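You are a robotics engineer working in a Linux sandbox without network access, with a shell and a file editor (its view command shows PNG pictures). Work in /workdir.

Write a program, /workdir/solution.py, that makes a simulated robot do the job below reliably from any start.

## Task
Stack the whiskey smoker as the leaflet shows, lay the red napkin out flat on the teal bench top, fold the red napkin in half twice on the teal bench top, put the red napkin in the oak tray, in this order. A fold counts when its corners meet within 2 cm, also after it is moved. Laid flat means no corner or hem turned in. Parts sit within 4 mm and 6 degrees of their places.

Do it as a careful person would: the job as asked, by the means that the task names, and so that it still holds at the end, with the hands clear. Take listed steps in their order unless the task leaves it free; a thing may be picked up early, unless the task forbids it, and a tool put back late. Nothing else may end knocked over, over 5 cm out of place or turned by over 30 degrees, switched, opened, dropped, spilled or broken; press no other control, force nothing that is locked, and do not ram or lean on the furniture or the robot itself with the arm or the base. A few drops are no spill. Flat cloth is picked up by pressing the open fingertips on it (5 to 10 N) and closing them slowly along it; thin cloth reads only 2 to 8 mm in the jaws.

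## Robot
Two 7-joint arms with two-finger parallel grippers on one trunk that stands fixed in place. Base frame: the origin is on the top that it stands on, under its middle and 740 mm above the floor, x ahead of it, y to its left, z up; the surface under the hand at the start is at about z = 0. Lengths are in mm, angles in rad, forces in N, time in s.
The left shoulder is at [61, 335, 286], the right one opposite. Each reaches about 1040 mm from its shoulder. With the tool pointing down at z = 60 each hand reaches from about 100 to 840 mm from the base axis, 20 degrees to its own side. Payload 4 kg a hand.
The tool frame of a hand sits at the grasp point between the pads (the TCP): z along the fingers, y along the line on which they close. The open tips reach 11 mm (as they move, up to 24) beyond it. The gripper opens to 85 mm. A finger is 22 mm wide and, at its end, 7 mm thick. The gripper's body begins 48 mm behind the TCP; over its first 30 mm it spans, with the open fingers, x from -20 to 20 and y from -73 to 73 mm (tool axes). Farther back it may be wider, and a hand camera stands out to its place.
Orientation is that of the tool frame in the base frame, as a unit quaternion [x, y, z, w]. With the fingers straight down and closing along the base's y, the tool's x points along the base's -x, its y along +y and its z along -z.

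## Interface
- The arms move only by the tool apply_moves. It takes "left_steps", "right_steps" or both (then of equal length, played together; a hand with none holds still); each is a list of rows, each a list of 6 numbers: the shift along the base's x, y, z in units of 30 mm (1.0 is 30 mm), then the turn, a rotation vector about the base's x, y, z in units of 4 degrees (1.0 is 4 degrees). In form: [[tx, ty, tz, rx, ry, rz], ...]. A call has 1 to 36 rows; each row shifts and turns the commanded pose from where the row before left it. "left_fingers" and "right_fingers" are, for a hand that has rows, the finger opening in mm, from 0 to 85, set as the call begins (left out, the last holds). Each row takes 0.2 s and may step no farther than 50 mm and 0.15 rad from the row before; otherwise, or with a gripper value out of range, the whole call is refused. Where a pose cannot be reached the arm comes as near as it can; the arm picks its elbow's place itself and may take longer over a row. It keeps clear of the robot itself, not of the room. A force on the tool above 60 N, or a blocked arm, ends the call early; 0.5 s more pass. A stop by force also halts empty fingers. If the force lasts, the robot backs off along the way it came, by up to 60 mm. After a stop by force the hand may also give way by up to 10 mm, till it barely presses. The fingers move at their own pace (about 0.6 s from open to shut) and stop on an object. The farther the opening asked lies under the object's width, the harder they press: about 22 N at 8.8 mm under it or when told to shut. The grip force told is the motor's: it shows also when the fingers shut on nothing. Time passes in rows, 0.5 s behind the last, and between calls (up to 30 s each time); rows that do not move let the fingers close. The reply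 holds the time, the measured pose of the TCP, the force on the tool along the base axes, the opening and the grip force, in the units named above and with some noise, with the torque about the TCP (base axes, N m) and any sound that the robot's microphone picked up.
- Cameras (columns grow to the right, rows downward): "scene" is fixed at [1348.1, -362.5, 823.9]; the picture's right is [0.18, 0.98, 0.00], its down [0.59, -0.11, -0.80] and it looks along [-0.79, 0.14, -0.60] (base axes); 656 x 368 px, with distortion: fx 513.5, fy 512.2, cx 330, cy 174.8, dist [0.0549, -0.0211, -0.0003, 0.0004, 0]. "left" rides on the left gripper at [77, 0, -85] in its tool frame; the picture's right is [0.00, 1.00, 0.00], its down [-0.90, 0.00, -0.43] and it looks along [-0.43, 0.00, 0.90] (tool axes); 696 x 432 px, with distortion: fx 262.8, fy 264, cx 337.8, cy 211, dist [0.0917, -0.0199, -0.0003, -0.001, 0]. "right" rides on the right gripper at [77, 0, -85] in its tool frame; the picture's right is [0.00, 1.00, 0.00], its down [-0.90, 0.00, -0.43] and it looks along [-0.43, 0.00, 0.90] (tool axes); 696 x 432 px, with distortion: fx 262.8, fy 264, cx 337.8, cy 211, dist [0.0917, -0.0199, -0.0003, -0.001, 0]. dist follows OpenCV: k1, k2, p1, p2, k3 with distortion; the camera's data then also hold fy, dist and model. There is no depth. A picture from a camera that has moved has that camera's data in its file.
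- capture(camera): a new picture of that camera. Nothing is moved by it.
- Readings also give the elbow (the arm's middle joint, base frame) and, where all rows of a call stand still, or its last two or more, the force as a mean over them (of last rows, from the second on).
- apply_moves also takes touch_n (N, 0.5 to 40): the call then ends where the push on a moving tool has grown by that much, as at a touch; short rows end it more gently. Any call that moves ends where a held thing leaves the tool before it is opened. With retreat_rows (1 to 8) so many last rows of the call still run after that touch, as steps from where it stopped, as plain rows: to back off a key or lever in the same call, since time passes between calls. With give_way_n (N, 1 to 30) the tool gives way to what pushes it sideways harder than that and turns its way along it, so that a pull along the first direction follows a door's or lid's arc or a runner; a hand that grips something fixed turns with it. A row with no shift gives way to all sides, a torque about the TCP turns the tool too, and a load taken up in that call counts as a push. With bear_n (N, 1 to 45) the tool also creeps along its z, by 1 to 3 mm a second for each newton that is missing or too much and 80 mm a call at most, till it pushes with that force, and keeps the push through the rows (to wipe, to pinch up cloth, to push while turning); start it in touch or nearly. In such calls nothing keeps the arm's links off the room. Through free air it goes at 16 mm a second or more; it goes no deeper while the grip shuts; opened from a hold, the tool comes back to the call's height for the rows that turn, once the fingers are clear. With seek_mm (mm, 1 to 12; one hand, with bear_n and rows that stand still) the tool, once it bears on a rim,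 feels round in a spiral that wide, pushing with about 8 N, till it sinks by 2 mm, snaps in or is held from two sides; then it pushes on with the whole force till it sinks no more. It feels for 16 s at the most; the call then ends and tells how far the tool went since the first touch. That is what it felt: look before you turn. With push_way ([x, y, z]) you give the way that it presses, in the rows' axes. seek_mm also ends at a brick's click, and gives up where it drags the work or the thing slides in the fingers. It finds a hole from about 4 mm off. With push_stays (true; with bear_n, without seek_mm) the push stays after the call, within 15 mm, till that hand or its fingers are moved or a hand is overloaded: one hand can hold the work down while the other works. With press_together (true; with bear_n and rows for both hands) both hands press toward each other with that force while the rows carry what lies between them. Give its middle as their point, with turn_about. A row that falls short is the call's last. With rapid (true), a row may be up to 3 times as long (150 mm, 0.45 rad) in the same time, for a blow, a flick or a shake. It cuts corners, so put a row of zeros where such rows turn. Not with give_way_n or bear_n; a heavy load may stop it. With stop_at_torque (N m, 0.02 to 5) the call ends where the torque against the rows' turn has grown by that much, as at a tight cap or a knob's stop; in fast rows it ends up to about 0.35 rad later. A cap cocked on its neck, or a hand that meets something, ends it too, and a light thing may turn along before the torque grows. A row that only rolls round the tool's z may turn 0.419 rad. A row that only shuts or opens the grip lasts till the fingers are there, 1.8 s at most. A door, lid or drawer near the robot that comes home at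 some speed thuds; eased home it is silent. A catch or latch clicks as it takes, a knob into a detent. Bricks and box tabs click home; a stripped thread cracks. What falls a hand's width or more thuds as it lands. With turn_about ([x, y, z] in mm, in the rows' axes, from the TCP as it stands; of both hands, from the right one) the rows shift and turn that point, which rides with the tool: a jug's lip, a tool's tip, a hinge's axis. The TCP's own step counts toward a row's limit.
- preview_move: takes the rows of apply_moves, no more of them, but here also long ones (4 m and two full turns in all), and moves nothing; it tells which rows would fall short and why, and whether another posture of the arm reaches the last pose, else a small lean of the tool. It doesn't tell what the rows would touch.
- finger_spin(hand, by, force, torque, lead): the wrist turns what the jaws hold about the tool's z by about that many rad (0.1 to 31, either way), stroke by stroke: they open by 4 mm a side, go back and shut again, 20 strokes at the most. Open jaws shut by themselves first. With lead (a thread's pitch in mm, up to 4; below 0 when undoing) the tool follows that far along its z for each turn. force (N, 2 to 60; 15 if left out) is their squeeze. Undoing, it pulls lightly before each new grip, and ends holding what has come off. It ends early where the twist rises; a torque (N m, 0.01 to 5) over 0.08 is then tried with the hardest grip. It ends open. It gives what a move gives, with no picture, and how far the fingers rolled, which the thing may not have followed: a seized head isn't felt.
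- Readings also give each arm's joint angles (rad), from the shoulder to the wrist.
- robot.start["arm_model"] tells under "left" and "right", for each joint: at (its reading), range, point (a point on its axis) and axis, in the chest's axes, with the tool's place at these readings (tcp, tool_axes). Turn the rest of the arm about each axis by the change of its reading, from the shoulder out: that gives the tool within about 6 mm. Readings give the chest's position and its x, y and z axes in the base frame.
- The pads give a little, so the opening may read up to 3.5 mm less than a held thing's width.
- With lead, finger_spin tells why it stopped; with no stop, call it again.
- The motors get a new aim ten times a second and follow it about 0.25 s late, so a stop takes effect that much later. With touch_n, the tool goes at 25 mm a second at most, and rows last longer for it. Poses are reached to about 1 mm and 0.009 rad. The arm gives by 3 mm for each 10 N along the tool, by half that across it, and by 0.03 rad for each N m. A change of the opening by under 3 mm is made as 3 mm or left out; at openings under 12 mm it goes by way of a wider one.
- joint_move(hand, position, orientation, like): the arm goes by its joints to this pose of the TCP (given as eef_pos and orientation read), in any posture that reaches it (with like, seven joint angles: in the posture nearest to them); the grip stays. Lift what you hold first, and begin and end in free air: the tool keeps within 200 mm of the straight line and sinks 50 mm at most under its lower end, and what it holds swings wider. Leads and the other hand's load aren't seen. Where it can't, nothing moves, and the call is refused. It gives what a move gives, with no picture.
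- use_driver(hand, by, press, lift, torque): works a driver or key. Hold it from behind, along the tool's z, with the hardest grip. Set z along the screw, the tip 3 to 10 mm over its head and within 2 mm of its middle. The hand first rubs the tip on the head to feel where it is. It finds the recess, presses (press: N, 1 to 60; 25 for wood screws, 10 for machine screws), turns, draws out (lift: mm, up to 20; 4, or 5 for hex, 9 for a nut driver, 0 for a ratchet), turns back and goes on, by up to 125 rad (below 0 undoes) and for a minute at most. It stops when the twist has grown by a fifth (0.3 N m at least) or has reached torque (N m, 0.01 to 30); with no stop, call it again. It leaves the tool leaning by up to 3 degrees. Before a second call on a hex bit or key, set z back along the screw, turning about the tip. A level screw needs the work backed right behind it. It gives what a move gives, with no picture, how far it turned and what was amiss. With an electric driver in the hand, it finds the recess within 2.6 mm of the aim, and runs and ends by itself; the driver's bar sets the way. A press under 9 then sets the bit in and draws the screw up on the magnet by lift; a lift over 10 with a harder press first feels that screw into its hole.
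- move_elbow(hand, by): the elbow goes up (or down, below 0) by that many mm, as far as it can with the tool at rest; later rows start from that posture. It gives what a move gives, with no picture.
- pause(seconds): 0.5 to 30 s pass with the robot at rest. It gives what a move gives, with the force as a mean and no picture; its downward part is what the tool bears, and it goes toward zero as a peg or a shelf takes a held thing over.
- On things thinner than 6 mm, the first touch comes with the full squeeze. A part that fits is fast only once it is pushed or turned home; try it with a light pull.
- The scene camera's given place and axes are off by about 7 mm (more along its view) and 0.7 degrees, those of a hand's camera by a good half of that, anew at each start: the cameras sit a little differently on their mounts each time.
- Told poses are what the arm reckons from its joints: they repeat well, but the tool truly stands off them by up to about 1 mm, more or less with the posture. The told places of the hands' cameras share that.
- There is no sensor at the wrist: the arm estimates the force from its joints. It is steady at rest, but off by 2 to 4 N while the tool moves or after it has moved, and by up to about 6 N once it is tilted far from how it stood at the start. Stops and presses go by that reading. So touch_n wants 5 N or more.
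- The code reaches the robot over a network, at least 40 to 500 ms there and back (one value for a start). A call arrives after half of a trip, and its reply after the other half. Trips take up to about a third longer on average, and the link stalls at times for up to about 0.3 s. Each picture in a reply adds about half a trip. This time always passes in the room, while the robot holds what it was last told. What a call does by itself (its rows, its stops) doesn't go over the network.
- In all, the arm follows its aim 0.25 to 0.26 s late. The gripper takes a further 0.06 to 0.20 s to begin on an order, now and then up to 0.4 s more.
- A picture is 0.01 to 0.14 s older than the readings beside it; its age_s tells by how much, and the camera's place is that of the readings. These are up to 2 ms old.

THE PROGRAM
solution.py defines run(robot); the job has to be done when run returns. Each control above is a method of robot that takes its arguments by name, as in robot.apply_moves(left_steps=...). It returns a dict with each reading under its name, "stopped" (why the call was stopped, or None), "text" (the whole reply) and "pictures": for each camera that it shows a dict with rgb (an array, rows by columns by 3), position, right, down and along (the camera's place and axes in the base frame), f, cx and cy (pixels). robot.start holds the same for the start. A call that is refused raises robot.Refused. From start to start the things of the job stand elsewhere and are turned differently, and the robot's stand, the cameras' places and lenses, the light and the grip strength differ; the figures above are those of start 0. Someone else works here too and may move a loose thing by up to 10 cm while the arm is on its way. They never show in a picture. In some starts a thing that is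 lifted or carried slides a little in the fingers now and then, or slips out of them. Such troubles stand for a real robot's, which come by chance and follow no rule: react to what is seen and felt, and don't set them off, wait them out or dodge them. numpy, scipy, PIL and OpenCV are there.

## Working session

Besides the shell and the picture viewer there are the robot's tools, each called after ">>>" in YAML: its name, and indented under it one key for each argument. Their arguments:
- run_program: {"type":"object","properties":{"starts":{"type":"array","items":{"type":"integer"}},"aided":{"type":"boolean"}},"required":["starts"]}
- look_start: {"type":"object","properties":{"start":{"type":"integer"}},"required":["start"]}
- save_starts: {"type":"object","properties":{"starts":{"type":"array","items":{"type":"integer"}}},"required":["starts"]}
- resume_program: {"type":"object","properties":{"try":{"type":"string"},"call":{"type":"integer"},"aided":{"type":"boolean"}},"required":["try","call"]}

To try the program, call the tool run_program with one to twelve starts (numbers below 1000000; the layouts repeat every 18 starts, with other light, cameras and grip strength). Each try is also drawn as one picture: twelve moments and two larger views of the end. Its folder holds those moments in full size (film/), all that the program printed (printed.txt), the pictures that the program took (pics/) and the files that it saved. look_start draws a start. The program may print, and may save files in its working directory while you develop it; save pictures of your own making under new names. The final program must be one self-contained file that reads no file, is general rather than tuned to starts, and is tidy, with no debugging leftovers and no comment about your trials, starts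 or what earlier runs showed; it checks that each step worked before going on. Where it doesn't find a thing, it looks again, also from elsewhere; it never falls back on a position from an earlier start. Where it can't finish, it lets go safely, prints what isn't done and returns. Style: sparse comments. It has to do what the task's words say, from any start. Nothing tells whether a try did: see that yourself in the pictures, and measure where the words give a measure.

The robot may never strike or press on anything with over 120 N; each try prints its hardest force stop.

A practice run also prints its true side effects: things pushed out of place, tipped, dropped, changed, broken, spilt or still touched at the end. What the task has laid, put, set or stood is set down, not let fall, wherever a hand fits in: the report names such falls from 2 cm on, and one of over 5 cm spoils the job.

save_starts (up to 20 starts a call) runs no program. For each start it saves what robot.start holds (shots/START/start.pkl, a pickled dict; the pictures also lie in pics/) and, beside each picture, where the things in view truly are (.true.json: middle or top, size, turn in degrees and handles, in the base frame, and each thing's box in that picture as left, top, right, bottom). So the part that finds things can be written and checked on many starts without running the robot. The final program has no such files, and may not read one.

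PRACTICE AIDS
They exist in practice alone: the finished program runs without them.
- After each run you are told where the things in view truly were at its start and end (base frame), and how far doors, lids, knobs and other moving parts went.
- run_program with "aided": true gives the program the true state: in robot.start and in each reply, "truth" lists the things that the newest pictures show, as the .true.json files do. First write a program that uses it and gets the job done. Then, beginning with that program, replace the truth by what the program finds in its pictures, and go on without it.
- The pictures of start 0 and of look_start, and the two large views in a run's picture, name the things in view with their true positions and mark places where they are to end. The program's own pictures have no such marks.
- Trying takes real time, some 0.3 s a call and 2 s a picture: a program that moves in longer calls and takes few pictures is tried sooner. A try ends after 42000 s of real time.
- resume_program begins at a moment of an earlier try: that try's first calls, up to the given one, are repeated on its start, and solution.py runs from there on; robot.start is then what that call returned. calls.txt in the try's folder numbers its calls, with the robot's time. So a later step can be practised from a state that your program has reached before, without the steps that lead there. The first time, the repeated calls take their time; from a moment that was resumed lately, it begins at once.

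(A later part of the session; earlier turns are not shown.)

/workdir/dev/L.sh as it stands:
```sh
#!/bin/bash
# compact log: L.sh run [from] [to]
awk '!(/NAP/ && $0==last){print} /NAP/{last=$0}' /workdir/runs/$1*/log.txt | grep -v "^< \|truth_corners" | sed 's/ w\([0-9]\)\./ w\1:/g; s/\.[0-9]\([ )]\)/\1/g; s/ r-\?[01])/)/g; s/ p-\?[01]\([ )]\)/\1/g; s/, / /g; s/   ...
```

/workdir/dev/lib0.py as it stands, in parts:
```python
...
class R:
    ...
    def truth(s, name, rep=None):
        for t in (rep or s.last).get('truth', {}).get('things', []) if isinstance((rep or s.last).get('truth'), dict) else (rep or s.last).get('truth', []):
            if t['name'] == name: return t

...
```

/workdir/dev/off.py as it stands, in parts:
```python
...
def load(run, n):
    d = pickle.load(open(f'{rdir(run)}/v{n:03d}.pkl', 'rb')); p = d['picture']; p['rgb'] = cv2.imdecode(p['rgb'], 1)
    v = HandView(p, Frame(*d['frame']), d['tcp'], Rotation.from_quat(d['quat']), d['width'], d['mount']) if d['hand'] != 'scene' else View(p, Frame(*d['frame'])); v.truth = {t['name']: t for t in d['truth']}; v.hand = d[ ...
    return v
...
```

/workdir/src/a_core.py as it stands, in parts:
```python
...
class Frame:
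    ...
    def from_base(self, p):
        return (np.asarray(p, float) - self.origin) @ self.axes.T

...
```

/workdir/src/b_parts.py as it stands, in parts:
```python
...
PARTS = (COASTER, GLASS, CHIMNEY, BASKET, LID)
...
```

View /workdir/view/a.png

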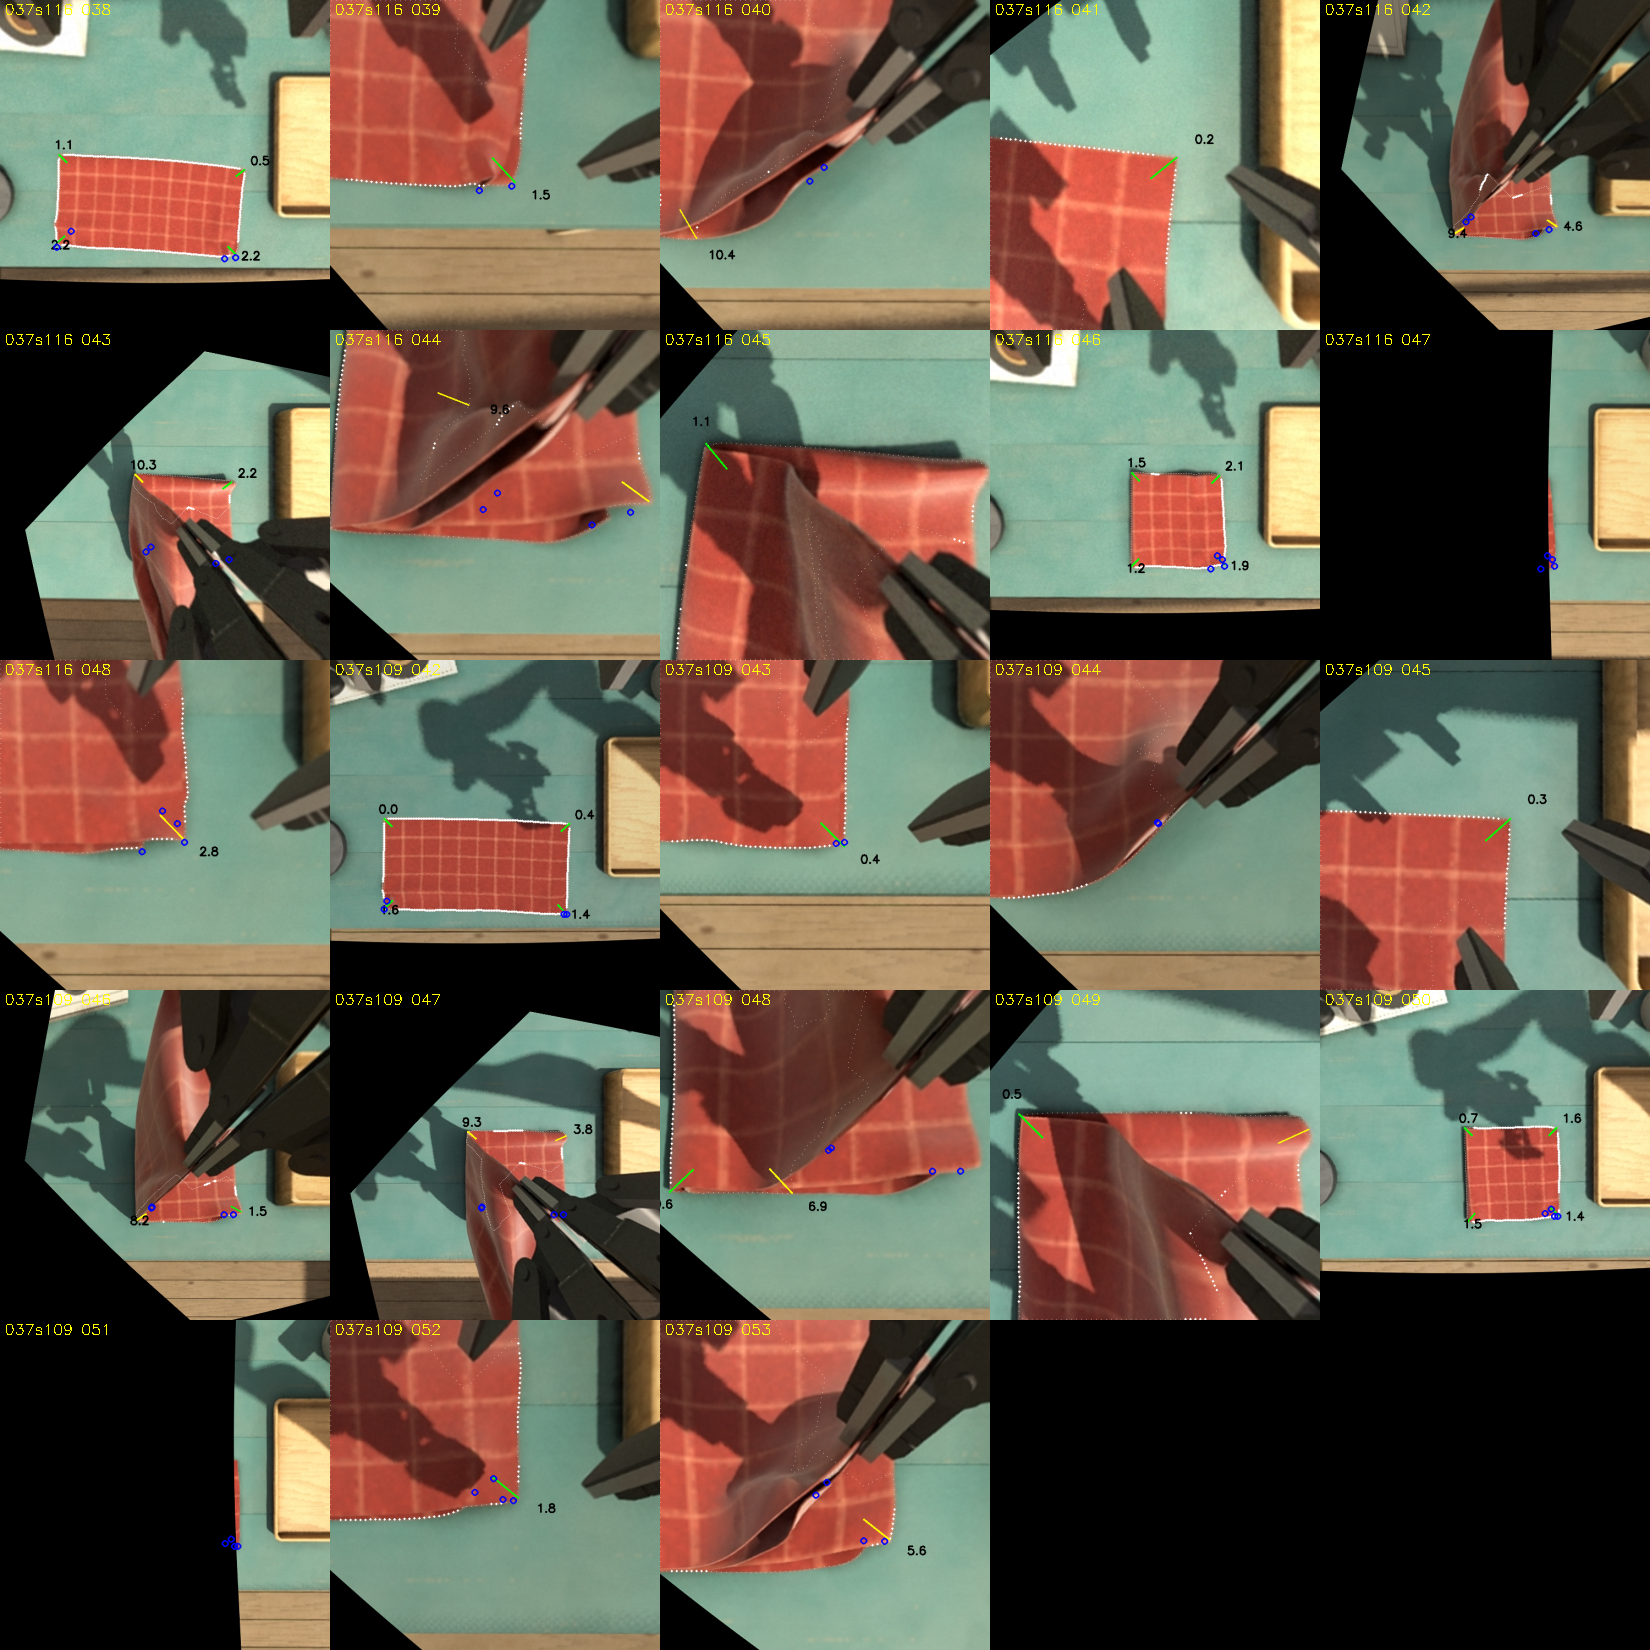

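```bash
cd /workdir/dev; wc -l e*.py x*.py | tr '\n' ' '; for f in e4 e5 e6 e7 e8 e9 e10 e11 e12 e13 e14; do echo "== $f: $(grep -h '^def \|^#\|^"""' $f.py | tr '\n' ' ' | cut -c1-400)"; done; for f in x2 x3 x4 x5 x6 x7 x8 x9 x10 x11; do echo "== $f"; head -c 700 $f.py; done
```

```text
   14 e1.py    10 e10.py    13 e11.py    15 e12.py    28 e13.py    19 e14.py    18 e2.py    16 e3.py    14 e4.py    13 e5.py    15 e6.py     7 e7.py     6 e8.py     9 e9.py    11 x1.py    33 x10.py    12 x11.py    14 x12.py    11 x13.py    17 x2.py    26 x3.py    27 x4.py    21 x5.py    46 x6.py    50 x7.py    27 x8.py    68 x9.py     6 xlib.py   566 total == e4: def run(robot): 
== e5: def run(robot): 
== e6: def run(robot): 
== e7: def run(robot): 
== e8: def run(robot): 
== e9: def run(robot): 
== e10: def run(robot): 
== e11: def run(robot): 
== e12: def run(robot): 
== e13: def run(robot): 
== e14: def run(robot): 
== x2


def run(robot):
    arms = Arms(robot)
    bench = Bench(arms)
    bench.survey()
    pickle.dump(dict(mount=arms.mount, frame=(arms.frame.origin[:2], arms.frame.yaw), places={p.name: v for p, v in bench.places.items()}, front=bench.front, tray=bench.tray, back=bench.back), open('setup.pkl', 'wb'))
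    log('cwd', os.getcwd(), sys.argv)
    n = Napkin(arms, bench)
    count = [0]; ov = n.overview
    def overview():
        c = ov(); count[0] += 1
        if count[0] > 3: raise Failed('enough')
        return c
    n.overview = overview
    n.lay_flat()
    print('flat')
== x3


def trial(arms, hand, k, opening, bite, shift, force=8):
    C, _ = truth_corners(arms, hand)
    tip = C[k, :2]; inward = unit(C[(k + 2) % 4, :2] - tip)
    h = [x for x in wrap(heading_of(inward) + np.array([90, 270]) - Napkin.HEADINGS[hand]) + Napkin.HEADINGS[hand] if abs(x - Napkin.HEADINGS[hand]) <= 90][0]
    pose = Pose(*(tip + inward * (bite - opening / 2)), tip_reach(opening) + 3, h)
    arms.travel(80, {hand: opening}, **{hand: pose})
    arms.rest([hand], 2, bear_n=force)
    step = np.r_[at_height(inward * opening / 2 * shift / 2, 0) @ arms.frame.axes / 30, 0, 0, 0]
    arms.play({hand: [step, step]}, {hand: 0}, bear_n=force)
    w = arms.width(hand); p = arms.pose(hand)
    D,== x4


def four(cloth):
    box = cv2.boxPoints(cv2.minAreaRect(np.float32(cloth.points))).astype(float); mid = box.mean(0); out = {}
    for i, p in enumerate(box):
        inward = unit(unit(box[i - 1] - p) + unit(box[(i + 1) % 4] - p))
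        c = min(cloth.corners, key=lambda c: norm(c.place - p))
        out[tuple(np.sign(p - mid).astype(int))] = c if c.flaw < 2.5 and norm(c.place - p) < 25 else Corner(0, c.place if norm(c.place - p) < 25 else p, inward, 5)
    return out

def run(robot):
    arms, bench = restore(robot); n = Napkin(arms, bench)
    # iron
    C, _ = truth_corners(arms); c = C[3, :2]; inward = unit(C[1, :2] - c)
    arms.travel(200, dict(left=0), right=n.PARKED['right'], lef== x5
def run(robot):
    arms, bench = restore(robot); n = Napkin(arms, bench)
    k = four(n.overview())
    G = dict(left=(35, 47), right=(45, 30))
    for hand, key, h in (('left', (1, 1), 135), ('right', (-1, 1), 45)):
        xpinch(arms, hand, k[key].place, k[key].inward, h, *G[hand])
    half = (arms.pose('left').u - arms.pose('right').u) / 2 + 2; f = bench.front
    n.carry([(half, 140, 80, -35), (half, 60, 200, -10), (half, 100, 370, 0)])
    arms.look_across()
    n.carry([(half, f + 40, 370, 0), (half, f + 40, 170, 0), (half, f - 20, 80, 0), (half, -135, 60, 10)])
    for h in HANDS: arms.look(h)
    n.carry([(half, -110, 80, 10), (half, 0, 160, 0)], 30)
    for h in HANDS: arms.look(h== x6
def xpinch(arms, hand, tip, inward, near, opening, bite, force=8):
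    h = near + wrap(2 * (heading_of(inward) + 90 - near)) / 2
    pose = Pose(*(tip + inward * (bite - opening / 2)), tip_reach(opening) + 5, h)
    arms.travel(110, {hand: opening}, **{hand: pose})
    arms.rest([hand], 3, bear_n=force)
    arms.play({hand: [row(arms, inward * opening / 2)]}, {hand: 13}, bear_n=force)
    arms.rest([hand], 2, 0, bear_n=force)
    truth_corners(arms, hand); nap()

def xfold(n, k, d, heads, G, s0, mid, pitch):
    arms = n.arms; d = np.array(d, float)
    for hand in HANDS: xpinch(arms, hand, k[hand].place, k[hand].inward, heads[hand], *G)
    P = {h: arms.pose(h) for h in HANDS}
    e = np.ar== x7
def xtake(n, k, heads, bite):
    n.arms.travel(150, {h: bite.opening for h in k}, **{h: n.grip_at(c, heads[h], bite)._replace(z=95, pitch=PITCH.get(h, 0)) for h, c in k.items()})
    for h, c in k.items():
        n.pinch(h, c, heads[h], bite); truth_corners(n.arms, h); nap()
PITCH = {}
def xfold(n, k, d, heads, hang, pitch, bite, path, s0, mid):
    arms = n.arms; d = np.array(d, float)
    xtake(n, k, heads, bite)
    P = {h: arms.pose(h) for h in HANDS}
    e = np.array([d[1], -d[0]]); half = norm(np.subtract(P['left'][:2], P['right'][:2])) / 2 + 1
    s1 = (np.add(P['left'][:2], P['right'][:2]) / 2) @ d; t1 = (np.add(P['left'][:2], P['right'][:2]) / 2) @ e
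    def st(s, z, t=mid, w=1): == x8
def test(arms, hand, edge, inward, h, opening, depth, roll, bear):
    inward = np.array(inward, float); at = np.array(edge) + inward * (depth - opening / 2 - 24 * np.sin(np.radians(roll)))
    pose = Pose(*at, tip_reach(opening) + 5 + 0.5 * roll, h, 0, roll * np.sign(way(h + 90) @ inward))
    log('TEST', np.array(edge), opening, depth, roll, bear)
    arms.travel(90, {hand: opening}, **{hand: pose})
    arms.rest([hand], 3, bear_n=8)
    step = row(arms, inward * opening / 4)
    if bear: arms.play({hand: [step] * 2}, {hand: 0}, bear_n=8)
    else: arms.play({hand: [step + [0, 0, (tip_reach(0) - tip_reach(opening) - opening / 2 * np.sin(np.radians(roll))) / 60, 0, 0, 0]] * 2 + [np.zeros(6)== x9
def xfold(n, k, d, e, heads, hang, pitch, bite, path, s0, mid, short, inset=None):
    arms = n.arms; d = np.array(d, float); e = np.array(e, float)
    inset = inset or (bite.depth * .707, bite.depth * .707)
    arms.travel(150, {h: bite.opening for h in k}, **{h: n.grip_at(c, heads[h], bite)._replace(z=95, pitch=pitch[h] * (h == 'right')) for h, c in k.items()})
    for h, c in k.items():
        if pitch[h] and h == 'right': arms.move(right=arms.pose(h)._replace(pitch=0))
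        n.pinch(h, c, heads[h], bite)
        if pitch[h] and h == 'left':
            arms.move(left=arms.pose(h)._replace(z=45, pitch=pitch[h], roll=0), within=8)
        truth_corners(n.arms, h); nap()
    P = {h: arm== x10
def show(arms, hand, tag):
    p = arms.pose(hand); arms.move(**{hand: p._replace(z=70, roll=0)}, within=8); c = truth_corners(arms, hand)[0]
    log('RES', tag, np.round(c).astype(int).tolist()); return c
def near(C, p): return C[np.argmin(norm(C[:, :2] - p))]
def press(arms, hand, at, h, force, rows, start=None):
    if start is None: arms.move(**{hand: Pose(*at, 50, h)}, fingers={hand: 0}); arms.move(**{hand: Pose(*at, 27, h)}, speed=8)
    else: arms.move(**{hand: [Pose(*start, 60, h), Pose(*start, 28, h), Pose(*at, 28, h)]}, fingers={hand: 0}, speed=12)
    arms.rest([hand], rows, bear_n=force)
def run(robot):
    arms, bench = restore(robot); n = Napkin(arms, bench)
    k = four(n.over== x11
def run(robot):
    arms, bench = restore(robot); n = Folder(arms, bench); s = Spreader(arms, bench)
    k = n.overview().rectangle(SIDE, SIDE, 20); log('box', [(np.round(c.place), round(c.flaw)) for c in k])
    for c in k:
        if c.flaw > 7: s.smooth(c)
    k = n.overview().rectangle(SIDE, SIDE, 20); log('box', [(np.round(c.place), round(c.flaw)) for c in k])
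    for f in FOLDS:
        log('fold', n.fold(f, k))
        for h in HANDS: arms.look(h)
        k = n.overview().rectangle(*f.size, 25); log('box', [(np.round(c.place), round(c.flaw)) for c in k])
    log('stow', n.stow(k)); arms.look('left')
    arms.move(left=Pose(250, 40, 300, 90)); truth_corners(arms, 'left'); nap()
```

```bash
cd /workdir/dev; python3 - <<'P'
from off import *
for r in sorted(glob.glob('/workdir/runs/03[67]_*')):
    try: S=pickle.load(open(r+'/setup.pkl','rb'))
    except Exception: continue
    f=Frame(*S['frame']); print(r[-3:], np.round(f.from_base([61,335,286])[:2]), np.round(f.from_base([61,-335,286])[:2]), np.round(S['tray'].min(0)), np.round(S['tray'].max(0)), round(S['front']), round(f.yaw,1), np.round(S['places'][PARTS[0].name]))
P
```

```text
101 [531.  26.] [  58. -449.] [ 198. -148.] [443.  98.] 192 45.2 [-315.   24.]
102 [530.  21.] [  57. -453.] [ 198. -152.] [443.  92.] 192 45.1 [-317.   -6.]
104 [531.  27.] [  60. -450.] [ 198. -148.] [443.  98.] 192 45.4 [-216.    3.]
105 [528.  23.] [  54. -451.] [ 198. -148.] [443.  97.] 192 45.0 [-323.   70.]
106 [530.  26.] [  58. -449.] [ 198. -148.] [443.  97.] 192 45.2 [-326.   75.]
107 [529.  22.] [  54. -451.] [ 198. -148.] [443.  98.] 192 44.9 [-197.   93.]
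100 [527.  25.] [  56. -451.] [ 196. -150.] [441.  96.] 190 45.3 [-331.   48.]
103 [527.  26.] [  58. -452.] [ 196. -150.] [441.  96.] 190 45.5 [-328.   58.]
104 [529.  24.] [  59. -453.] [ 196. -150.] [441.  94.] 190 45.4 [-328.   -1.]
107 [528.  18.] [  52. -454.] [ 196. -152.] [441.  94.] 190 44.7 [-328.   89.]
108 [524.  21.] [  50. -453.] [ 196. -150.] [441.  96.] 190 45.0 [-327.  105.]
109 [528.  24.] [  57. -453.] [ 196. -150.] [441.  96.] 190 45.3 [-327.   40.]
110 [530.  24.] [  60. -454.] [ 196. -150.] [441.  96.] 190 45.4 [-320.  -69.]
112 [528.  23.] [  53. -450.] [ 196. -150.] [441.  96.] 190 44.9 [-326.  104.]
116 [528.  23.] [  57. -453.] [ 196. -152.] [441.  94.] 190 45.3 [-331.   56.]
117 [529.  23.] [  56. -451.] [ 196. -148.] [441.  97.] 190 45.0 [-328.   41.]
```

```bash
cd /workdir/dev; for f in e9 e11 e12 e13 e14; do echo "== $f"; cut -c1-220 $f.py; done; echo; tail -n +9 x8.py | cut -c1-220; grep -h "TEST\|RES\|NAP" ../runs/03[0-2]_start37/log.txt | cut -c1-150 | uniq | head -70
```

```text
== e9
def run(robot):
    r = R(robot)
    w = 45; d = np.array([0.985, -0.17]); c = np.array([-50, 88]) + d * (30 - w / 2)
    goto(r, right=[(B(*c, 200), orient(55))], fingers=dict(right=w))
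    pinch2(r, dict(right=(B(*c), 55, w)), tag='p')
    goto(r, right=[(B(*c, 150), None), (B(-100, 150, 370), orient(90))], left=[(B(100, -80, 200), None), (B(140, 150, 370), orient(0))], speed=35); r.show('up')
    nap(r, r.snap('right', 'h1'))
    r.go(right=[(B(-160, 150, 370), None)], left=[(B(200, 150, 370), None)], speed=5, touch_n=5); r.show('taut')
    nap(r, r.snap('scene', 's2'))
== e11
def run(robot):
    r = R(robot); h = 'right'
    c = np.array(r.truth('slate coaster', robot.start)['centre']); c[2] = 0
    p, q = r.pose(h)
    goto(r, right=[(p + [0, 0, 60], None), (c + [0, 0, 300], orient(45)), (c + [0, 0, 60], orient(45))], left=[(B(200, 200, 350), None)], fingers={h: 30}); brief(r, h, 'above')
    r.go(right=(c + [0, 0, 20], None), speed=5, touch_n=6); brief(r, h, 'touch')
    p = r.pose(h)[0]; r.snap(h, 'c0')
    r.go(right=(p + [0, 0, 2], None), fingers={h: 38}); brief(r, h, 'up')
    u, v, z = UV(r.pose(h)[0])
    r.go(right=(B(u - 60, v, z), None), speed=10); r.show('slide')
    r.go(right=(B(u - 120, v, z), None), speed=10); r.show('slide')
    r.snap(h, 'c1')
    r.go(right=(B(u - 119, v, 200), None)); r.snap('scene', 's')
== e12
def run(robot):
    r = R(robot)
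    w = 40; k = 30 - w / 2
    a = B(-115 + k, -38 + 10); b = B(-105 + k, 302 - 10)
    goto(r, right=[(B(-200, 0, 400), orient(150)), (a + [0, 0, 300], orient(225))], left=[(B(0, 290, 300), orient(45)), (b + [0, 0, 200], orient(45))], fingers=dict(left=w, right=w), turn=0.145)
    pinch2(r, dict(right=(a, 225, w), left=(b, 45, w)), tag='p')
    ur, ul = -135, 183
    goto(r, right=[(B(-50, -15, 200), None), (B(-40, 30, 380), None), (B(-90, 120, 380), orient(270)), (B(ur, 280, 380), orient(315))], left=[(B(-40, 285, 200), None), (B(10, 325, 380), None), (B(130, 330, 380), orient(9
    nap(r, r.snap('scene', 's2'))
    path = [(400, 380), (400, 150), (330, 70), (10, 55), (-15, 42)]
    goto(r, right=[(B(ur, v, z), None) for v, z in path], left=[(B(ul, v, z), None) for v, z in path], speed=40); r.show('laid')
    nap(r, r.snap('right', 'r0'))
    still(r, ['left', 'right'], 2, fingers=35)
    goto(r, right=[(B(ur, -25, 120), None), (B(-250, 50, 400), orient(225))], left=[(B(ul, -25, 120), None), cam_pose(B(20, 190), 420, 45, 80)], fingers=dict(left=85), turn=0.145); r.show('away')
    rep = r.snap('left', 'top'); nap(r, rep); ortho(rep, 'top')
== e13
def run(robot):
    r = R(robot)
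    N = ['slate coaster', 'tasting glass', 'smoker chimney', 'chip basket', 'smoker lid']
    T = {n: np.array(r.truth(n, robot.start)['centre']) * [1, 1, 0] for n in N}
    p, q = r.pose('right')
    goto(r, right=(p + [0, 0, 60], None), left=(B(330, 150, 330), orient(0))); r.show()
    goto(r, right=(B(-250, 150, 330), orient(45)), turn=0.145); r.snap('right', 'ov0')
    for n, yaw in (('smoker lid', 225), ('chip basket', 225), ('smoker chimney', 225)):
        d = np.array([np.cos(np.radians(yaw)), np.sin(np.radians(yaw)), 0])
        goto(r, right=[(T[n] - d * 60 + [0, 0, 220], orient(yaw)), (T[n] - d * 62 + [0, 0, 75], orient(yaw))], turn=0.145); r.show(n)
        r.snap('right', 'side_' + n.split()[1])
        goto(r, right=(T[n] - d * 60 + [0, 0, 220], None))
    goto(r, right=(B(-250, 150, 250), orient(135)), turn=0.145)
    C = T['slate coaster']
    q = orient(135)
    for n, w, zg, zp in (('tasting glass', 59, 55, 55 + 10), ('smoker chimney', 40, 36, 36 + 70), ('chip basket', 30, 30, 30 + 88), ('smoker lid', 20, 40, 40 + 108)):
        goto(r, right=[(T[n] + [0, 0, 200], q), (T[n] + [0, 0, zg + 50], q)], fingers=dict(right=min(85, w + 22)))
        r.snap('right', 'pre_' + n.split()[1])
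        goto(r, right=(T[n] + [0, 0, zg], q), speed=25)
        still(r, ['right'], 3, fingers=max(0, w - 12)); r.show('grip ' + n)
        goto(r, right=[(T[n] + [0, 0, 200], q), (C + [0, 0, 200], q), (C + [0, 0, zp + 25], q)]); r.show('above')
        rep = r.snap('right', 'above_' + n.split()[1]); print(r.truth(n, rep))
        r.go(right=(C + [0, 0, zp - 20], q), speed=5, touch_n=7); r.show('touch'); print(r.last['right_eef_pos'])
        rep = r.snap('right', 'touch_' + n.split()[1]); print(r.truth(n, rep))
        still(r, ['right'], 3, fingers=min(85, r.last['right_width'] + 16))
        goto(r, right=(C + [0, 0, 220], q))
        rep = r.snap('right', 'done_' + n.split()[1]); print([(m, r.truth(m, rep)) for m in (n, 'slate coaster')])
    r.snap('scene', 'scene')
== e14
def run(robot):
    r = R(robot)
    N = ['slate coaster', 'tasting glass', 'smoker chimney', 'chip basket', 'smoker lid']
    def up(h):
        p, q = r.pose(h); return (np.r_[p[:2], max(p[2], 380)], None)
    goto(r, right=[up('right'), (B(-270, 110, 400), orient(45))], left=[up('left'), (B(150, 110, 400), orient(45))], speed=48, turn=0.148); r.show()
    reps = [robot.start, r.snap('right', 'ovr0'), r.snap('left', 'ovl0')]
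    goto(r, right=(B(-270, 110, 400), orient(45, 22)), left=(B(150, 150, 400), orient(45, -10)), speed=48, turn=0.148); r.show()
    reps += [r.snap('right', 'ovr1'), r.snap('left', 'ovl1')]
    T = {}
    for rep in reps:
        for t in rep['truth']: T[t['name']] = t
    pickle.dump(T, open('T.pkl', 'wb'))
    T = {n: np.array(T[n]['centre']) * [1, 1, 0] for n in N}
    C = T['slate coaster']
    for i, (yaw, z) in enumerate(((45, 240), (45, 120), (135, 120), (225, 120))):
        goto(r, right=(C + [0, 0, z], orient(yaw)), speed=48, turn=0.148); r.show(); r.snap('right', 'cal%d' % i)
    for n, z in zip(N[1:], (125, 110, 110, 110)):
        goto(r, right=(T[n] + [0, 0, z], orient(225)), speed=48, turn=0.148); r.show(); r.snap('right', 'hov_' + n.split()[1])

    else: arms.play({hand: [step + [0, 0, (tip_reach(0) - tip_reach(opening) - opening / 2 * np.sin(np.radians(roll))) / 60, 0, 0, 0]] * 2 + [np.zeros(6)] * 2}, {hand: 0})
    arms.look(hand)
    p = arms.pose(hand)
    arms.move(**{hand: p._replace(z=65, roll=0)}, fingers={hand: 0}, speed=20, within=8)
    truth_corners(arms, hand); nap()
    arms.move(**{hand: p._replace(z=32, roll=0)}, speed=20, within=8)
    arms.rest([hand], 1, 30)
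    arms.move(**{hand: p._replace(z=90, roll=0)})
    truth_corners(arms, hand); nap()

def run(robot):
    arms, bench = restore(robot); n = Napkin(arms, bench)
    test(arms, 'right', (-181, 122), (1, 0), 180, 45, 35, 5, 0)
    arms.travel(200, right=n.PARKED['right'])
    test(arms, 'left', (155, 132), (-1, 0), 180, 45, 35, 8, 0)
    test(arms, 'left', (0, 165), (0, -1), 90, 45, 35, 5, 0)
    test(arms, 'left', (163, 11), unit(np.array([-1, 1.])), 45, 50, 40, 5, 0)
    arms.travel(200, left=n.PARKED['left'])
    test(arms, 'right', (-178, 12), (1, 0), 180, 45, 35, 5, 0)
TEST [-182, 156] 50 40 5 0
  NAP [[-155, 129, 37], [-153, 129, 37], [134, 156, 25], [143, 170, 1]] open 0.49 top 49.0
  NAP [[-174, 148, 1], [-170, 146, 2], [134, 156, 25], [143, 170, 1]] open 0.5 top 25.0
TEST [155, 110] 45 35 5 0
TEST [-181, 122] 45 35 5 0
  NAP [[-161, 160, 1], [-148, 141, 37], [134, 156, 25], [143, 170, 1]] open 0.49 top 48.0
  NAP [[-171, 161, 1], [-165, 150, 9], [135, 157, 25], [144, 171, 1]] open 0.5 top 25.0
TEST [155, 132] 45 35 8 0
  NAP [[-177, 160, 1], [-171, 150, 8], [141, 166, 15], [134, 173, 1]] open 0.49 top 22.0
  NAP [[-177, 160, 1], [-171, 150, 8], [141, 166, 14], [134, 173, 1]] open 0.49 top 22.0
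TEST [0, 165] 45 35 5 0
  NAP [[-177, 160, 1], [-166, 149, 9], [137, 168, 10], [130, 171, 1]] open 0.48 top 46.0
  NAP [[-177, 160, 1], [-167, 149, 8], [137, 167, 8], [130, 172, 1]] open 0.5 top 21.0
TEST [163, 11] 50 40 5 0
  NAP [[-177, 159, 1], [-168, 148, 8], [147, 161, 9], [139, 165, 1]] open 0.49 top 47.0
  NAP [[-177, 159, 1], [-168, 148, 8], [145, 161, 10], [139, 165, 1]] open 0.5 top 21.0
TEST [-178, 12] 45 35 5 0
  NAP [[-188, 141, 1], [-176, 124, 2], [144, 160, 10], [139, 164, 1]] open 0.47 top 60.0
  NAP [[-186, 149, 1], [-177, 133, 2], [144, 160, 10], [139, 164, 1]] open 0.5 top 16.0
  NAP [[-164, -168, 1], [-172, 160, 1], [161, 164, 6], [151, -155, 10]] open 0.99 top 10.0
  NAP [[-157, -165, 1], [-172, 160, 1], [133, 139, 0], [157, -145, 10]] open 0.95 top 13.0
  NAP [[-157, -166, 1], [-148, 138, 1], [133, 139, 0], [157, -145, 10]] open 0.94 top 13.0
  NAP [[-157, -168, 1], [-141, 109, 48], [142, 117, 55], [157, -145, 10]] open 0.83 top 76.0
  NAP [[-181, 223, 57], [-124, 257, 326], [143, 255, 333], [131, 210, 39]] open 0.13 top 348.0
  NAP [[-179, 152, 1], [-122, -73, 77], [143, -62, 94], [146, 176, 1]] open 0.77 top 106.0
  NAP [[-179, 153, 1], [-123, 1, 117], [144, 12, 128], [146, 174, 1]] open 0.57 top 147.0
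  NAP [[-181, 155, 1], [-143, 61, 69], [138, 91, 89], [145, 172, 1]] open 0.51 top 101.0
  NAP [[-181, 157, 1], [-147, 124, 1], [141, 169, 6], [146, 173, 1]] open 0.51 top 12.0
  NAP [[-204, 181, 1], [-179, 150, 1], [132, 188, 5], [127, 188, 1]] open 0.51 top 18.0
  NAP [[-206, 182, 1], [-187, 147, 19], [127, 190, 5], [122, 190, 1]] open 0.51 top 30.0
  NAP [[-206, 182, 1], [-187, 147, 20], [127, 190, 5], [122, 190, 1]] open 0.51 top 31.0
  NAP [[-205, 182, 1], [-187, 147, 20], [126, 190, 5], [122, 190, 1]] open 0.5 top 31.0
  NAP [[-206, 181, 1], [-155, 151, 66], [126, 190, 5], [122, 190, 1]] open 0.48 top 77.0
  NAP [[-110, 10, 174], [-117, 89, 331], [-83, 147, 28], [-58, -108, 4]] open 0.15 top 344.0
  NAP [[70, -7, 3], [142, 89, 136], [-67, 162, 1], [17, -102, 3]] open 0.43 top 147.0
  NAP [[69, -6, 1], [91, 93, 135], [-67, 162, 1], [17, -102, 3]] open 0.38 top 146.0
  NAP [[63, -6, 1], [15, 84, 90], [-67, 162, 1], [17, -102, 3]] open 0.34 top 101.0
  NAP [[62, -3, 1], [-51, 88, 19], [-66, 163, 1], [13, -103, 4]] open 0.32 top 48.0
  NAP [[68, 2, 1], [-47, 91, 2], [-66, 163, 1], [12, -102, 4]] open 0.33 top 43.0
```

```bash
cd /workdir; for r in 027 028 029 030; do echo "== $r $(grep -c . runs/${r}_start37/log.txt) $(grep -n 'def xpinch\|def xfold\|def test' runs/${r}_start37/solution.py | tr '\n' ' ')"; done; sed -n '/^def xpinch/,/^import pickle/p' runs/028_start37/solution.py | cut -c1-200 | tail -32; dev/L.sh 028 | tail -42 | cut -c1-130; echo; grep -h -A6 "^> pinch" runs/037_start1{09,16}/log.txt | grep -v "look\|cloth\|NAP" | head -0; for r in 109 116 110; do awk '/^> (fold|stow|take|lift_layers)/{printf "\n%s ", $2} /^< pinch/{print_w=1; printf "%s ", last} /^ #/{match($0,/w[0-9.]+/); last=substr($0,RSTART,RLENGTH)}' runs/037_start$r/log.txt | tr '\n' ' '; echo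; done
```

```text
== 027 49 1088:def xpinch(arms, hand, tip, inward, near, opening, bite, steps=2, force=8): 1104:def xpinch(arms, hand, tip, inward, near, opening, bite, force=8): 1113:def xfold(n, k, d, heads, G, s0, mid, pitch): 
== 028 137 1076:def xpinch(arms, hand, tip, inward, near, opening, bite, steps=2, force=8): 1097:def xfold(n, k, d, heads, hang, pitch, bite, path, s0, mid): 
== 029 64 1076:def xpinch(arms, hand, tip, inward, near, opening, bite, steps=2, force=8): 1092:def test(arms, hand, at, inward, h, opening, force, shifted): 
== 030 36 1076:def xpinch(arms, hand, tip, inward, near, opening, bite, steps=2, force=8): 1092:def test(arms, hand, edge, inward, h, opening, depth, roll, bear): 
    T = {h: d * s0 + e * (mid - MIRROR[h] * (half + bite.depth * .7)) for h in HANDS}
    def leg(z, slack=0):
        a = 25; w = np.clip((z - 40) / 90, 0, 1)
        e2 = unit(T['left'] - T['right']); d2 = np.array([-e2[1], e2[0]]); mid2 = (T['left'] + T['right']) / 2 - d2 * bite.depth * .707
        return {h: Pose(*(mid2 - MIRROR[h] * half * e2 - d2 * (slack + np.sqrt(z * z + 2 * a * z) - a * np.arccosh(1 + z / a))), z + 24.5, heads[h] + w * (hang[h] - heads[h]), pitch[h] * min(z / 60, 1
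    for z, slack in ((135, 30), (90, 10)):
        go([leg(z, slack)], 25)
        for h in HANDS:
            cl = Cloth(arms.look(h), n.bench, T[h], 90)
            near = [c for c in cl.corners if c.inward @ (d - MIRROR[h] * e) < -0.9 and norm(c.place - T[h]) < 70]
            if near: T[h] = max(near, key=lambda c: c.place @ (d - MIRROR[h] * e)).place
        log('targets', T['left'], T['right'])
    go([leg(z) for z in (65, 35, 18, 10)], 25)
    for h in HANDS: arms.look(h)
    nap()
    arms.rest(HANDS, 1, 30)
    arms.move(**{h: arms.raised(h, 95) for h in HANDS}, speed=30)
    for h in HANDS: arms.look(h)

def run(robot):
    arms, bench = restore(robot); n = Napkin(arms, bench); f = bench.front
    k = four(n.overview())
    xfold(n, dict(left=k[1, 1], right=k[-1, 1]), (0, 1), dict(left=135, right=45), dict(left=90, right=90), dict(left=0, right=0), TIP,
          ([(120, 370), (f + 40, 370)], [(f + 40, 190), (f - 20, 120), (-90, 120)]), 150, 0)
    k = four(n.overview())
    H = dict(left=225, right=135)
    xfold(n, dict(left=k[-1, 1], right=k[-1, -1]), (-1, 0), H, H, dict(left=-10, right=12), RIDGE,
          ([(30, 360), (110, 355)], [(85, 325), (-80, 170), (-150, 160)]), 50, 40)
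    n.overview()


import pickle, time, traceback, sys, os
  NAP [[-182 156 1] [-170 146 2] [133 156 25] [143 170 1]] open 0.51 top 25.0
 #40 t210 l(-156 133 96 h225) w34 g0 Fz-0 r(-156 15 95 h135) w34 g0 Fz0  
> pinch left 225 [34 50]
 l20  cloth v020 area 0.11 whole 0 (-181 158 f1)
 #42 t211 l(-156 134 26 h225) w34 g0 Fz1  
 #43 t212 l(-157 134 24 h225) w34 g1 Fz7 B 
 #44 t214 l(-145 122 25 h225) w2:4 g26 Fz7 B 
 #45 t215 l(-145 122 25 h225) w2:4 g26 Fz4  
  NAP [[-182 154 1] [-146 122 2] [133 157 25] [143 170 1]] open 0 top 25.0
> pinch right 135 [34 50]
 r22  cloth v022 area 0.08 whole 0 (-179 -8 f0)
 #48 t217 r(-155 15 90 h135) w34 g0 Fz0  
 #49 t218 r(-156 16 26 h135) w34 g0 Fz0  
 #50 t219 r(-156 16 24 h135) w34 g0 Fz8 B 
 #51 t221 r(-150 26 25 h134) w1:2 g18 Fz10 B 
 #52 t222 r(-149 26 25 h134) w1:2 g21 Fz4  
  NAP [[-182 159 1] [-145 126 2] [134 158 24] [144 171 1]] open 0.49 top 24.0
 #54 t224 l(-102 124 112 h225 p-8) w2:4 g26 Fz-1 r(-96 27 113 h136 p12) w1:2 g20 Fz-0  
 #55 t224 l(-102 127 115 h225 p-10) w2:4 g26 Fz-1 r(-102 24 114 h135 p12) w1:2 g20 Fz-0  
 l24 r25  NAP [[-182 142 1] [-104 124 91] [135 157 25] [144 170 1]] open 0.46 top 110.0
 #58 t228 l(-110 91 354 h225 p-10) w2:4 g26 Fz-0 r(-110 -11 354 h135 p12) w1:2 g20 Fz-1  
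 s26  NAP [[-154 -2 158] [-113 89 331] [-83 147 54] [-131 -44 1]] open 0.16 top 350.0
 #60 t231 l(150 92 159 h225 p-10) w2:4 g26 Fz1 r(151 -10 159 h135 p12) w1:2 g20 Fz-0  
 l27 r28  NAP [[51 -6 3] [147 89 136] [-31 151 1] [-69 -143 25]] open 0.45 top 154.0
 #63 t233 l(109 92 159 h225 p-10) w2:4 g25 Fz-1 r(108 -12 159 h135 p12) w1:2 g20 Fz-1  
 l29  cloth v029 area 0.08 whole 0 (-30 154 f3)
  NAP [[49 -6 2] [106 89 136] [-31 151 1] [-68 -144 25]] open 0 top 155.0
 r30  cloth v030 area 0.14 whole 0 
targets [-30.1 153.6] [-50.0 -46.5]
 #66 t235 l(67 94 114 h225 p-10) w2:4 g26 Fz-0 r(57 -8 114 h135 p12) w1:2 g20 Fz-0  
 l31  cloth v031 area 0.08 whole 0 (-29 153 f3)
  NAP [[48 6 3] [65 91 91] [-31 151 1] [-68 -144 25]] open 0 top 110.0
 r32  cloth v032 area 0.14 whole 0 
targets [-29.1 153.3] [-50.0 -46.5]
 #69 t238 l(3 100 34 h225 p-2) w2:4 g26 Fz1 r(-6 -1 34 h135 p2) w1:2 g20 Fz1  
 l33 r34  NAP [[44 9 2] [4 100 11] [-31 151 1] [-68 -144 25]] open 0.38 top 33.0
 #72 t239 l(3 100 34 h225 p-2) w30 g0 Fz1 r(-6 -1 35 h135 p2) w29 g0 Fz0  
 #73 t241 l(3 100 95 h225) w30 g0 Fz-1 r(-7 -1 95 h135 p2) w29 g0 Fz-0  
 l35 r36> overview
 #76 t246 l(265 70 300 h90) w85 g0 Fz-1 r(0 -58 429 h180 p10) w85 g0 Fz-1  
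 r37  cloth v037 area 0.37 whole 1 (106 -67 f5) (135 135 f0) (-28 151 f2) (-75 -140 f6)
  NAP [[47 10 2] [-22 112 2] [-30 151 1] [-74 -137 28]] open 0.38 top 32.0

 take w1.5 w2.0  take w1.5 w1.3  fold w1.5 w1.5  fold  lift_layers w2.0 w1.5  stow  lift_layers w2.0 w2.0 w2.0  stow  lift_layers w1.5 w2.0 w4.8  stow  lift_layers w2.0 w2.0 w1.5 
 take w2.1 w2.1  take w1.6 w1.6  fold w1.6 w2.1  fold  lift_layers w2.3 w1.6  stow  lift_layers w2.3 w2.3 
 take w11.1 w1.9  take w1.6 w1.6  fold w1.6 w1.9  fold  lift_layers w1.9 w1.9  take w1.6 w1.6  take w1.6 w1.6  take w1.6 w1.9  take w1.6 w1.1  take w1.6 w1.9  fold w1.6 w1.6  fold  lift_layers w1.6 w2.4 
```

```bash
cd /workdir; dev/L.sh 037_start116 | tail -24 | cut -c1-150; ls runs/037_start116/film; python3 - <<'P'
import cv2,glob,json,pickle
fs=sorted(glob.glob('/workdir/runs/037_start116/film/*'))
a=cv2.imread(fs[-1]); print(a.shape)
b=cv2.imread('/workdir/runs/037_start116/film.png'); print(b.shape)
h=b.shape[0]
cv2.imwrite('/workdir/view/a.png', b[int(h*0.55):])
d=json.load(open(sorted(glob.glob('/workdir/shots/*/pics/*scene*.true.json'))[0]))
for t in (d if isinstance(d,list) else d.get('things',d)):
    if 'bench' in t['name'] or 'tray' in t['name']: print(t)
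P
```

```text
 #206 t361 l(115 117 110 h136) w0:0 g22 Fz-0  
 #207 t362 l(117 118 95 h136 r7) w53 g0 Fz-1  
> pinch left -223.62 [54 42 9]
 l50  cloth v050 area 0.11 whole 0 (121 125 f2)
  NAP [[114 111 1] [106 103 2] [122 126 1] [98 127 2]] open 0.27 top 20.0
 #209 t364 l(113 115 29 h131 r9) w53 g0 Fz-0  
 #210 t366 l(113 115 24 h131 r9) w54 g1 Fz5 B 
 #211 t367 l(93 94 26 h130 r9) w3:6 g8 Fz6  
 #212 t369 l(93 94 26 h130 r9) w2:3 g31 Fz3  
 #213 t370 l(74 69 83 h131) w2:3 g31 Fz-1  
 l51  cloth v051 area 0.03 whole 0 
  NAP [[80 67 58] [78 67 58] [73 71 68] [63 91 57]] open 0.21 top 79.0
 #215 t372 l(93 94 44 h131) w2:3 g31 Fz1  
 #216 t380 l(343 -53 161 h45) w2:3 g30 Fz-1  
 #217 t382 l(263 27 44 h45) w2:3 g31 Fz-0  
 #218 t384 l(263 27 44 h45) w32 g0 Fz-0  
 #219 t385 l(262 27 72 h45) w32 g0 Fz-0  
 #220 t388 l(244 45 41 h45) w0:0 g22 Fz-1  
 #221 t389 l(245 46 110 h45) w0:0 g22 Fz-1  
 #222 t392 l(247 -28 330 h90 p-5) w85 g0 Fz0 r(-229 -60 330 h135) w85 g0 Fz3  
 l52 #224 t394 l(248 20 399 h90 p-5) w85 g0 Fz0 r(-229 -60 329 h135) w85 g0 Fz3  
 l53 #226 t396 l(248 -59 440 h90 p-5) w85 g0 Fz-1 r(-230 -59 329 h135) w85 g0 Fz3  
 l54 #228 t397 l(248 -59 440 h90 p-5) w85 g0 Fz-1  
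 #229 t398 r(-230 -59 329 h135) w85 g0 Fz3  
00_0s.png
01_26s.png
02_50s.png
03_72s.png
04_96s.png
05_114s.png
06_145s.png
07_174s.png
08_217s.png
09_279s.png
10_326s.png
11_398s.png
(400, 640, 3)
(1000, 1280, 3)
{'name': 'teal bench top', 'top': [318.0, -177.0, 0.0], 'size': [1180.0, 680.0], 'yaw': 135.0}
{'name': 'tray', 'top': [173.0, 152.0, 6.0], 'size': [233.0, 233.0], 'yaw': 135.0}
```

View /workdir/view/a.png

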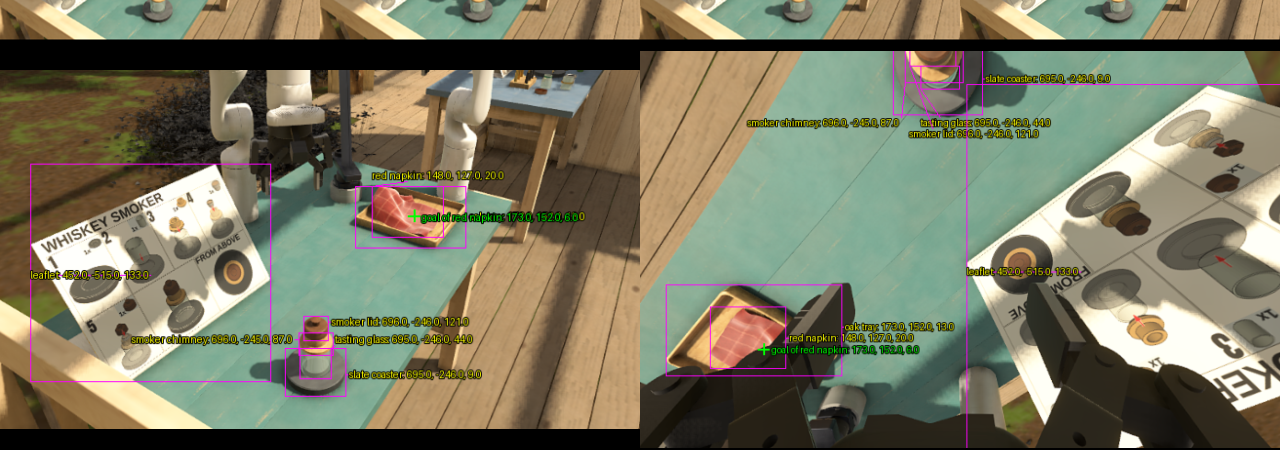

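```bash
cd /workdir; python3 - <<'P'
import cv2,glob,numpy as np
a=cv2.imread('/workdir/runs/037_start116/pics/'+sorted(x.split('/')[-1] for x in glob.glob('/workdir/runs/037_start116/pics/*scene*.png'))[0]) if glob.glob('/workdir/runs/037_start116/pics/*scene*.png') else cv2.imread('/workdir/start0/pics/000_scene.png')
b=cv2.resize(a[100:368,330:600],None,fx=3,fy=3,interpolation=cv2.INTER_CUBIC)
c=cv2.imread('/workdir/runs/037_start116/film/08_217s.png'); c=cv2.resize(c,None,fx=804/400,fy=804/400)[:804,300:1100]
cv2.imwrite('/workdir/view/a.png', np.hstack([b,c]))
P
cd dev; python3 - <<'P'
from off import *
for r in sorted(glob.glob('/workdir/runs/037_*')):
    S=pickle.load(open(r+'/setup.pkl','rb')); f=Frame(*S['frame'])
    for n in range(1,30):
        v=load(r.split('/')[-1],n)
        if 'teal bench top' in v.truth:
            t=v.truth['teal bench top']; c=np.array(t['top']); y=np.radians(t['yaw']); a=np.array([np.cos(y),np.sin(y),0]); b=np.array([np.sin(y),-np.cos(y),0])
            e=[f.from_base(c+340*b+s*a) for s in (-300,300)]
            print(r[-3:], t['yaw'], np.round(e[0][:2],1), np.round(e[1][:2],1), 'at u=0: %.1f'%np.interp(0,[e[0][0],e[1][0]],[e[0][1],e[1][1]]), S['front']); break
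P
```

```text
100 135.0 [-317.2  180.9] [282.8 183.7] at u=0: 182.4 190.0
103 135.0 [-317.9  178.7] [282.1 183.8] at u=0: 181.4 190.0
104 135.0 [-316.4  177. ] [283.6 181.7] at u=0: 179.5 190.0
107 135.0 [-314.9  181.4] [285.1 178.5] at u=0: 179.9 190.0
108 135.0 [-319.2  181.2] [280.8 180.7] at u=0: 181.0 190.0
109 135.0 [-316.7  178.6] [283.3 181.9] at u=0: 180.3 190.0
110 135.0 [-314.8  177. ] [285.2 181.6] at u=0: 179.4 190.0
112 135.0 [-315.1  184.3] [284.9 182.8] at u=0: 183.5 190.0
116 135.0 [-316.2  178.7] [283.8 181.5] at u=0: 180.1 190.0
117 135.0 [-314.6  182.6] [285.4 182.7] at u=0: 182.7 190.0
```

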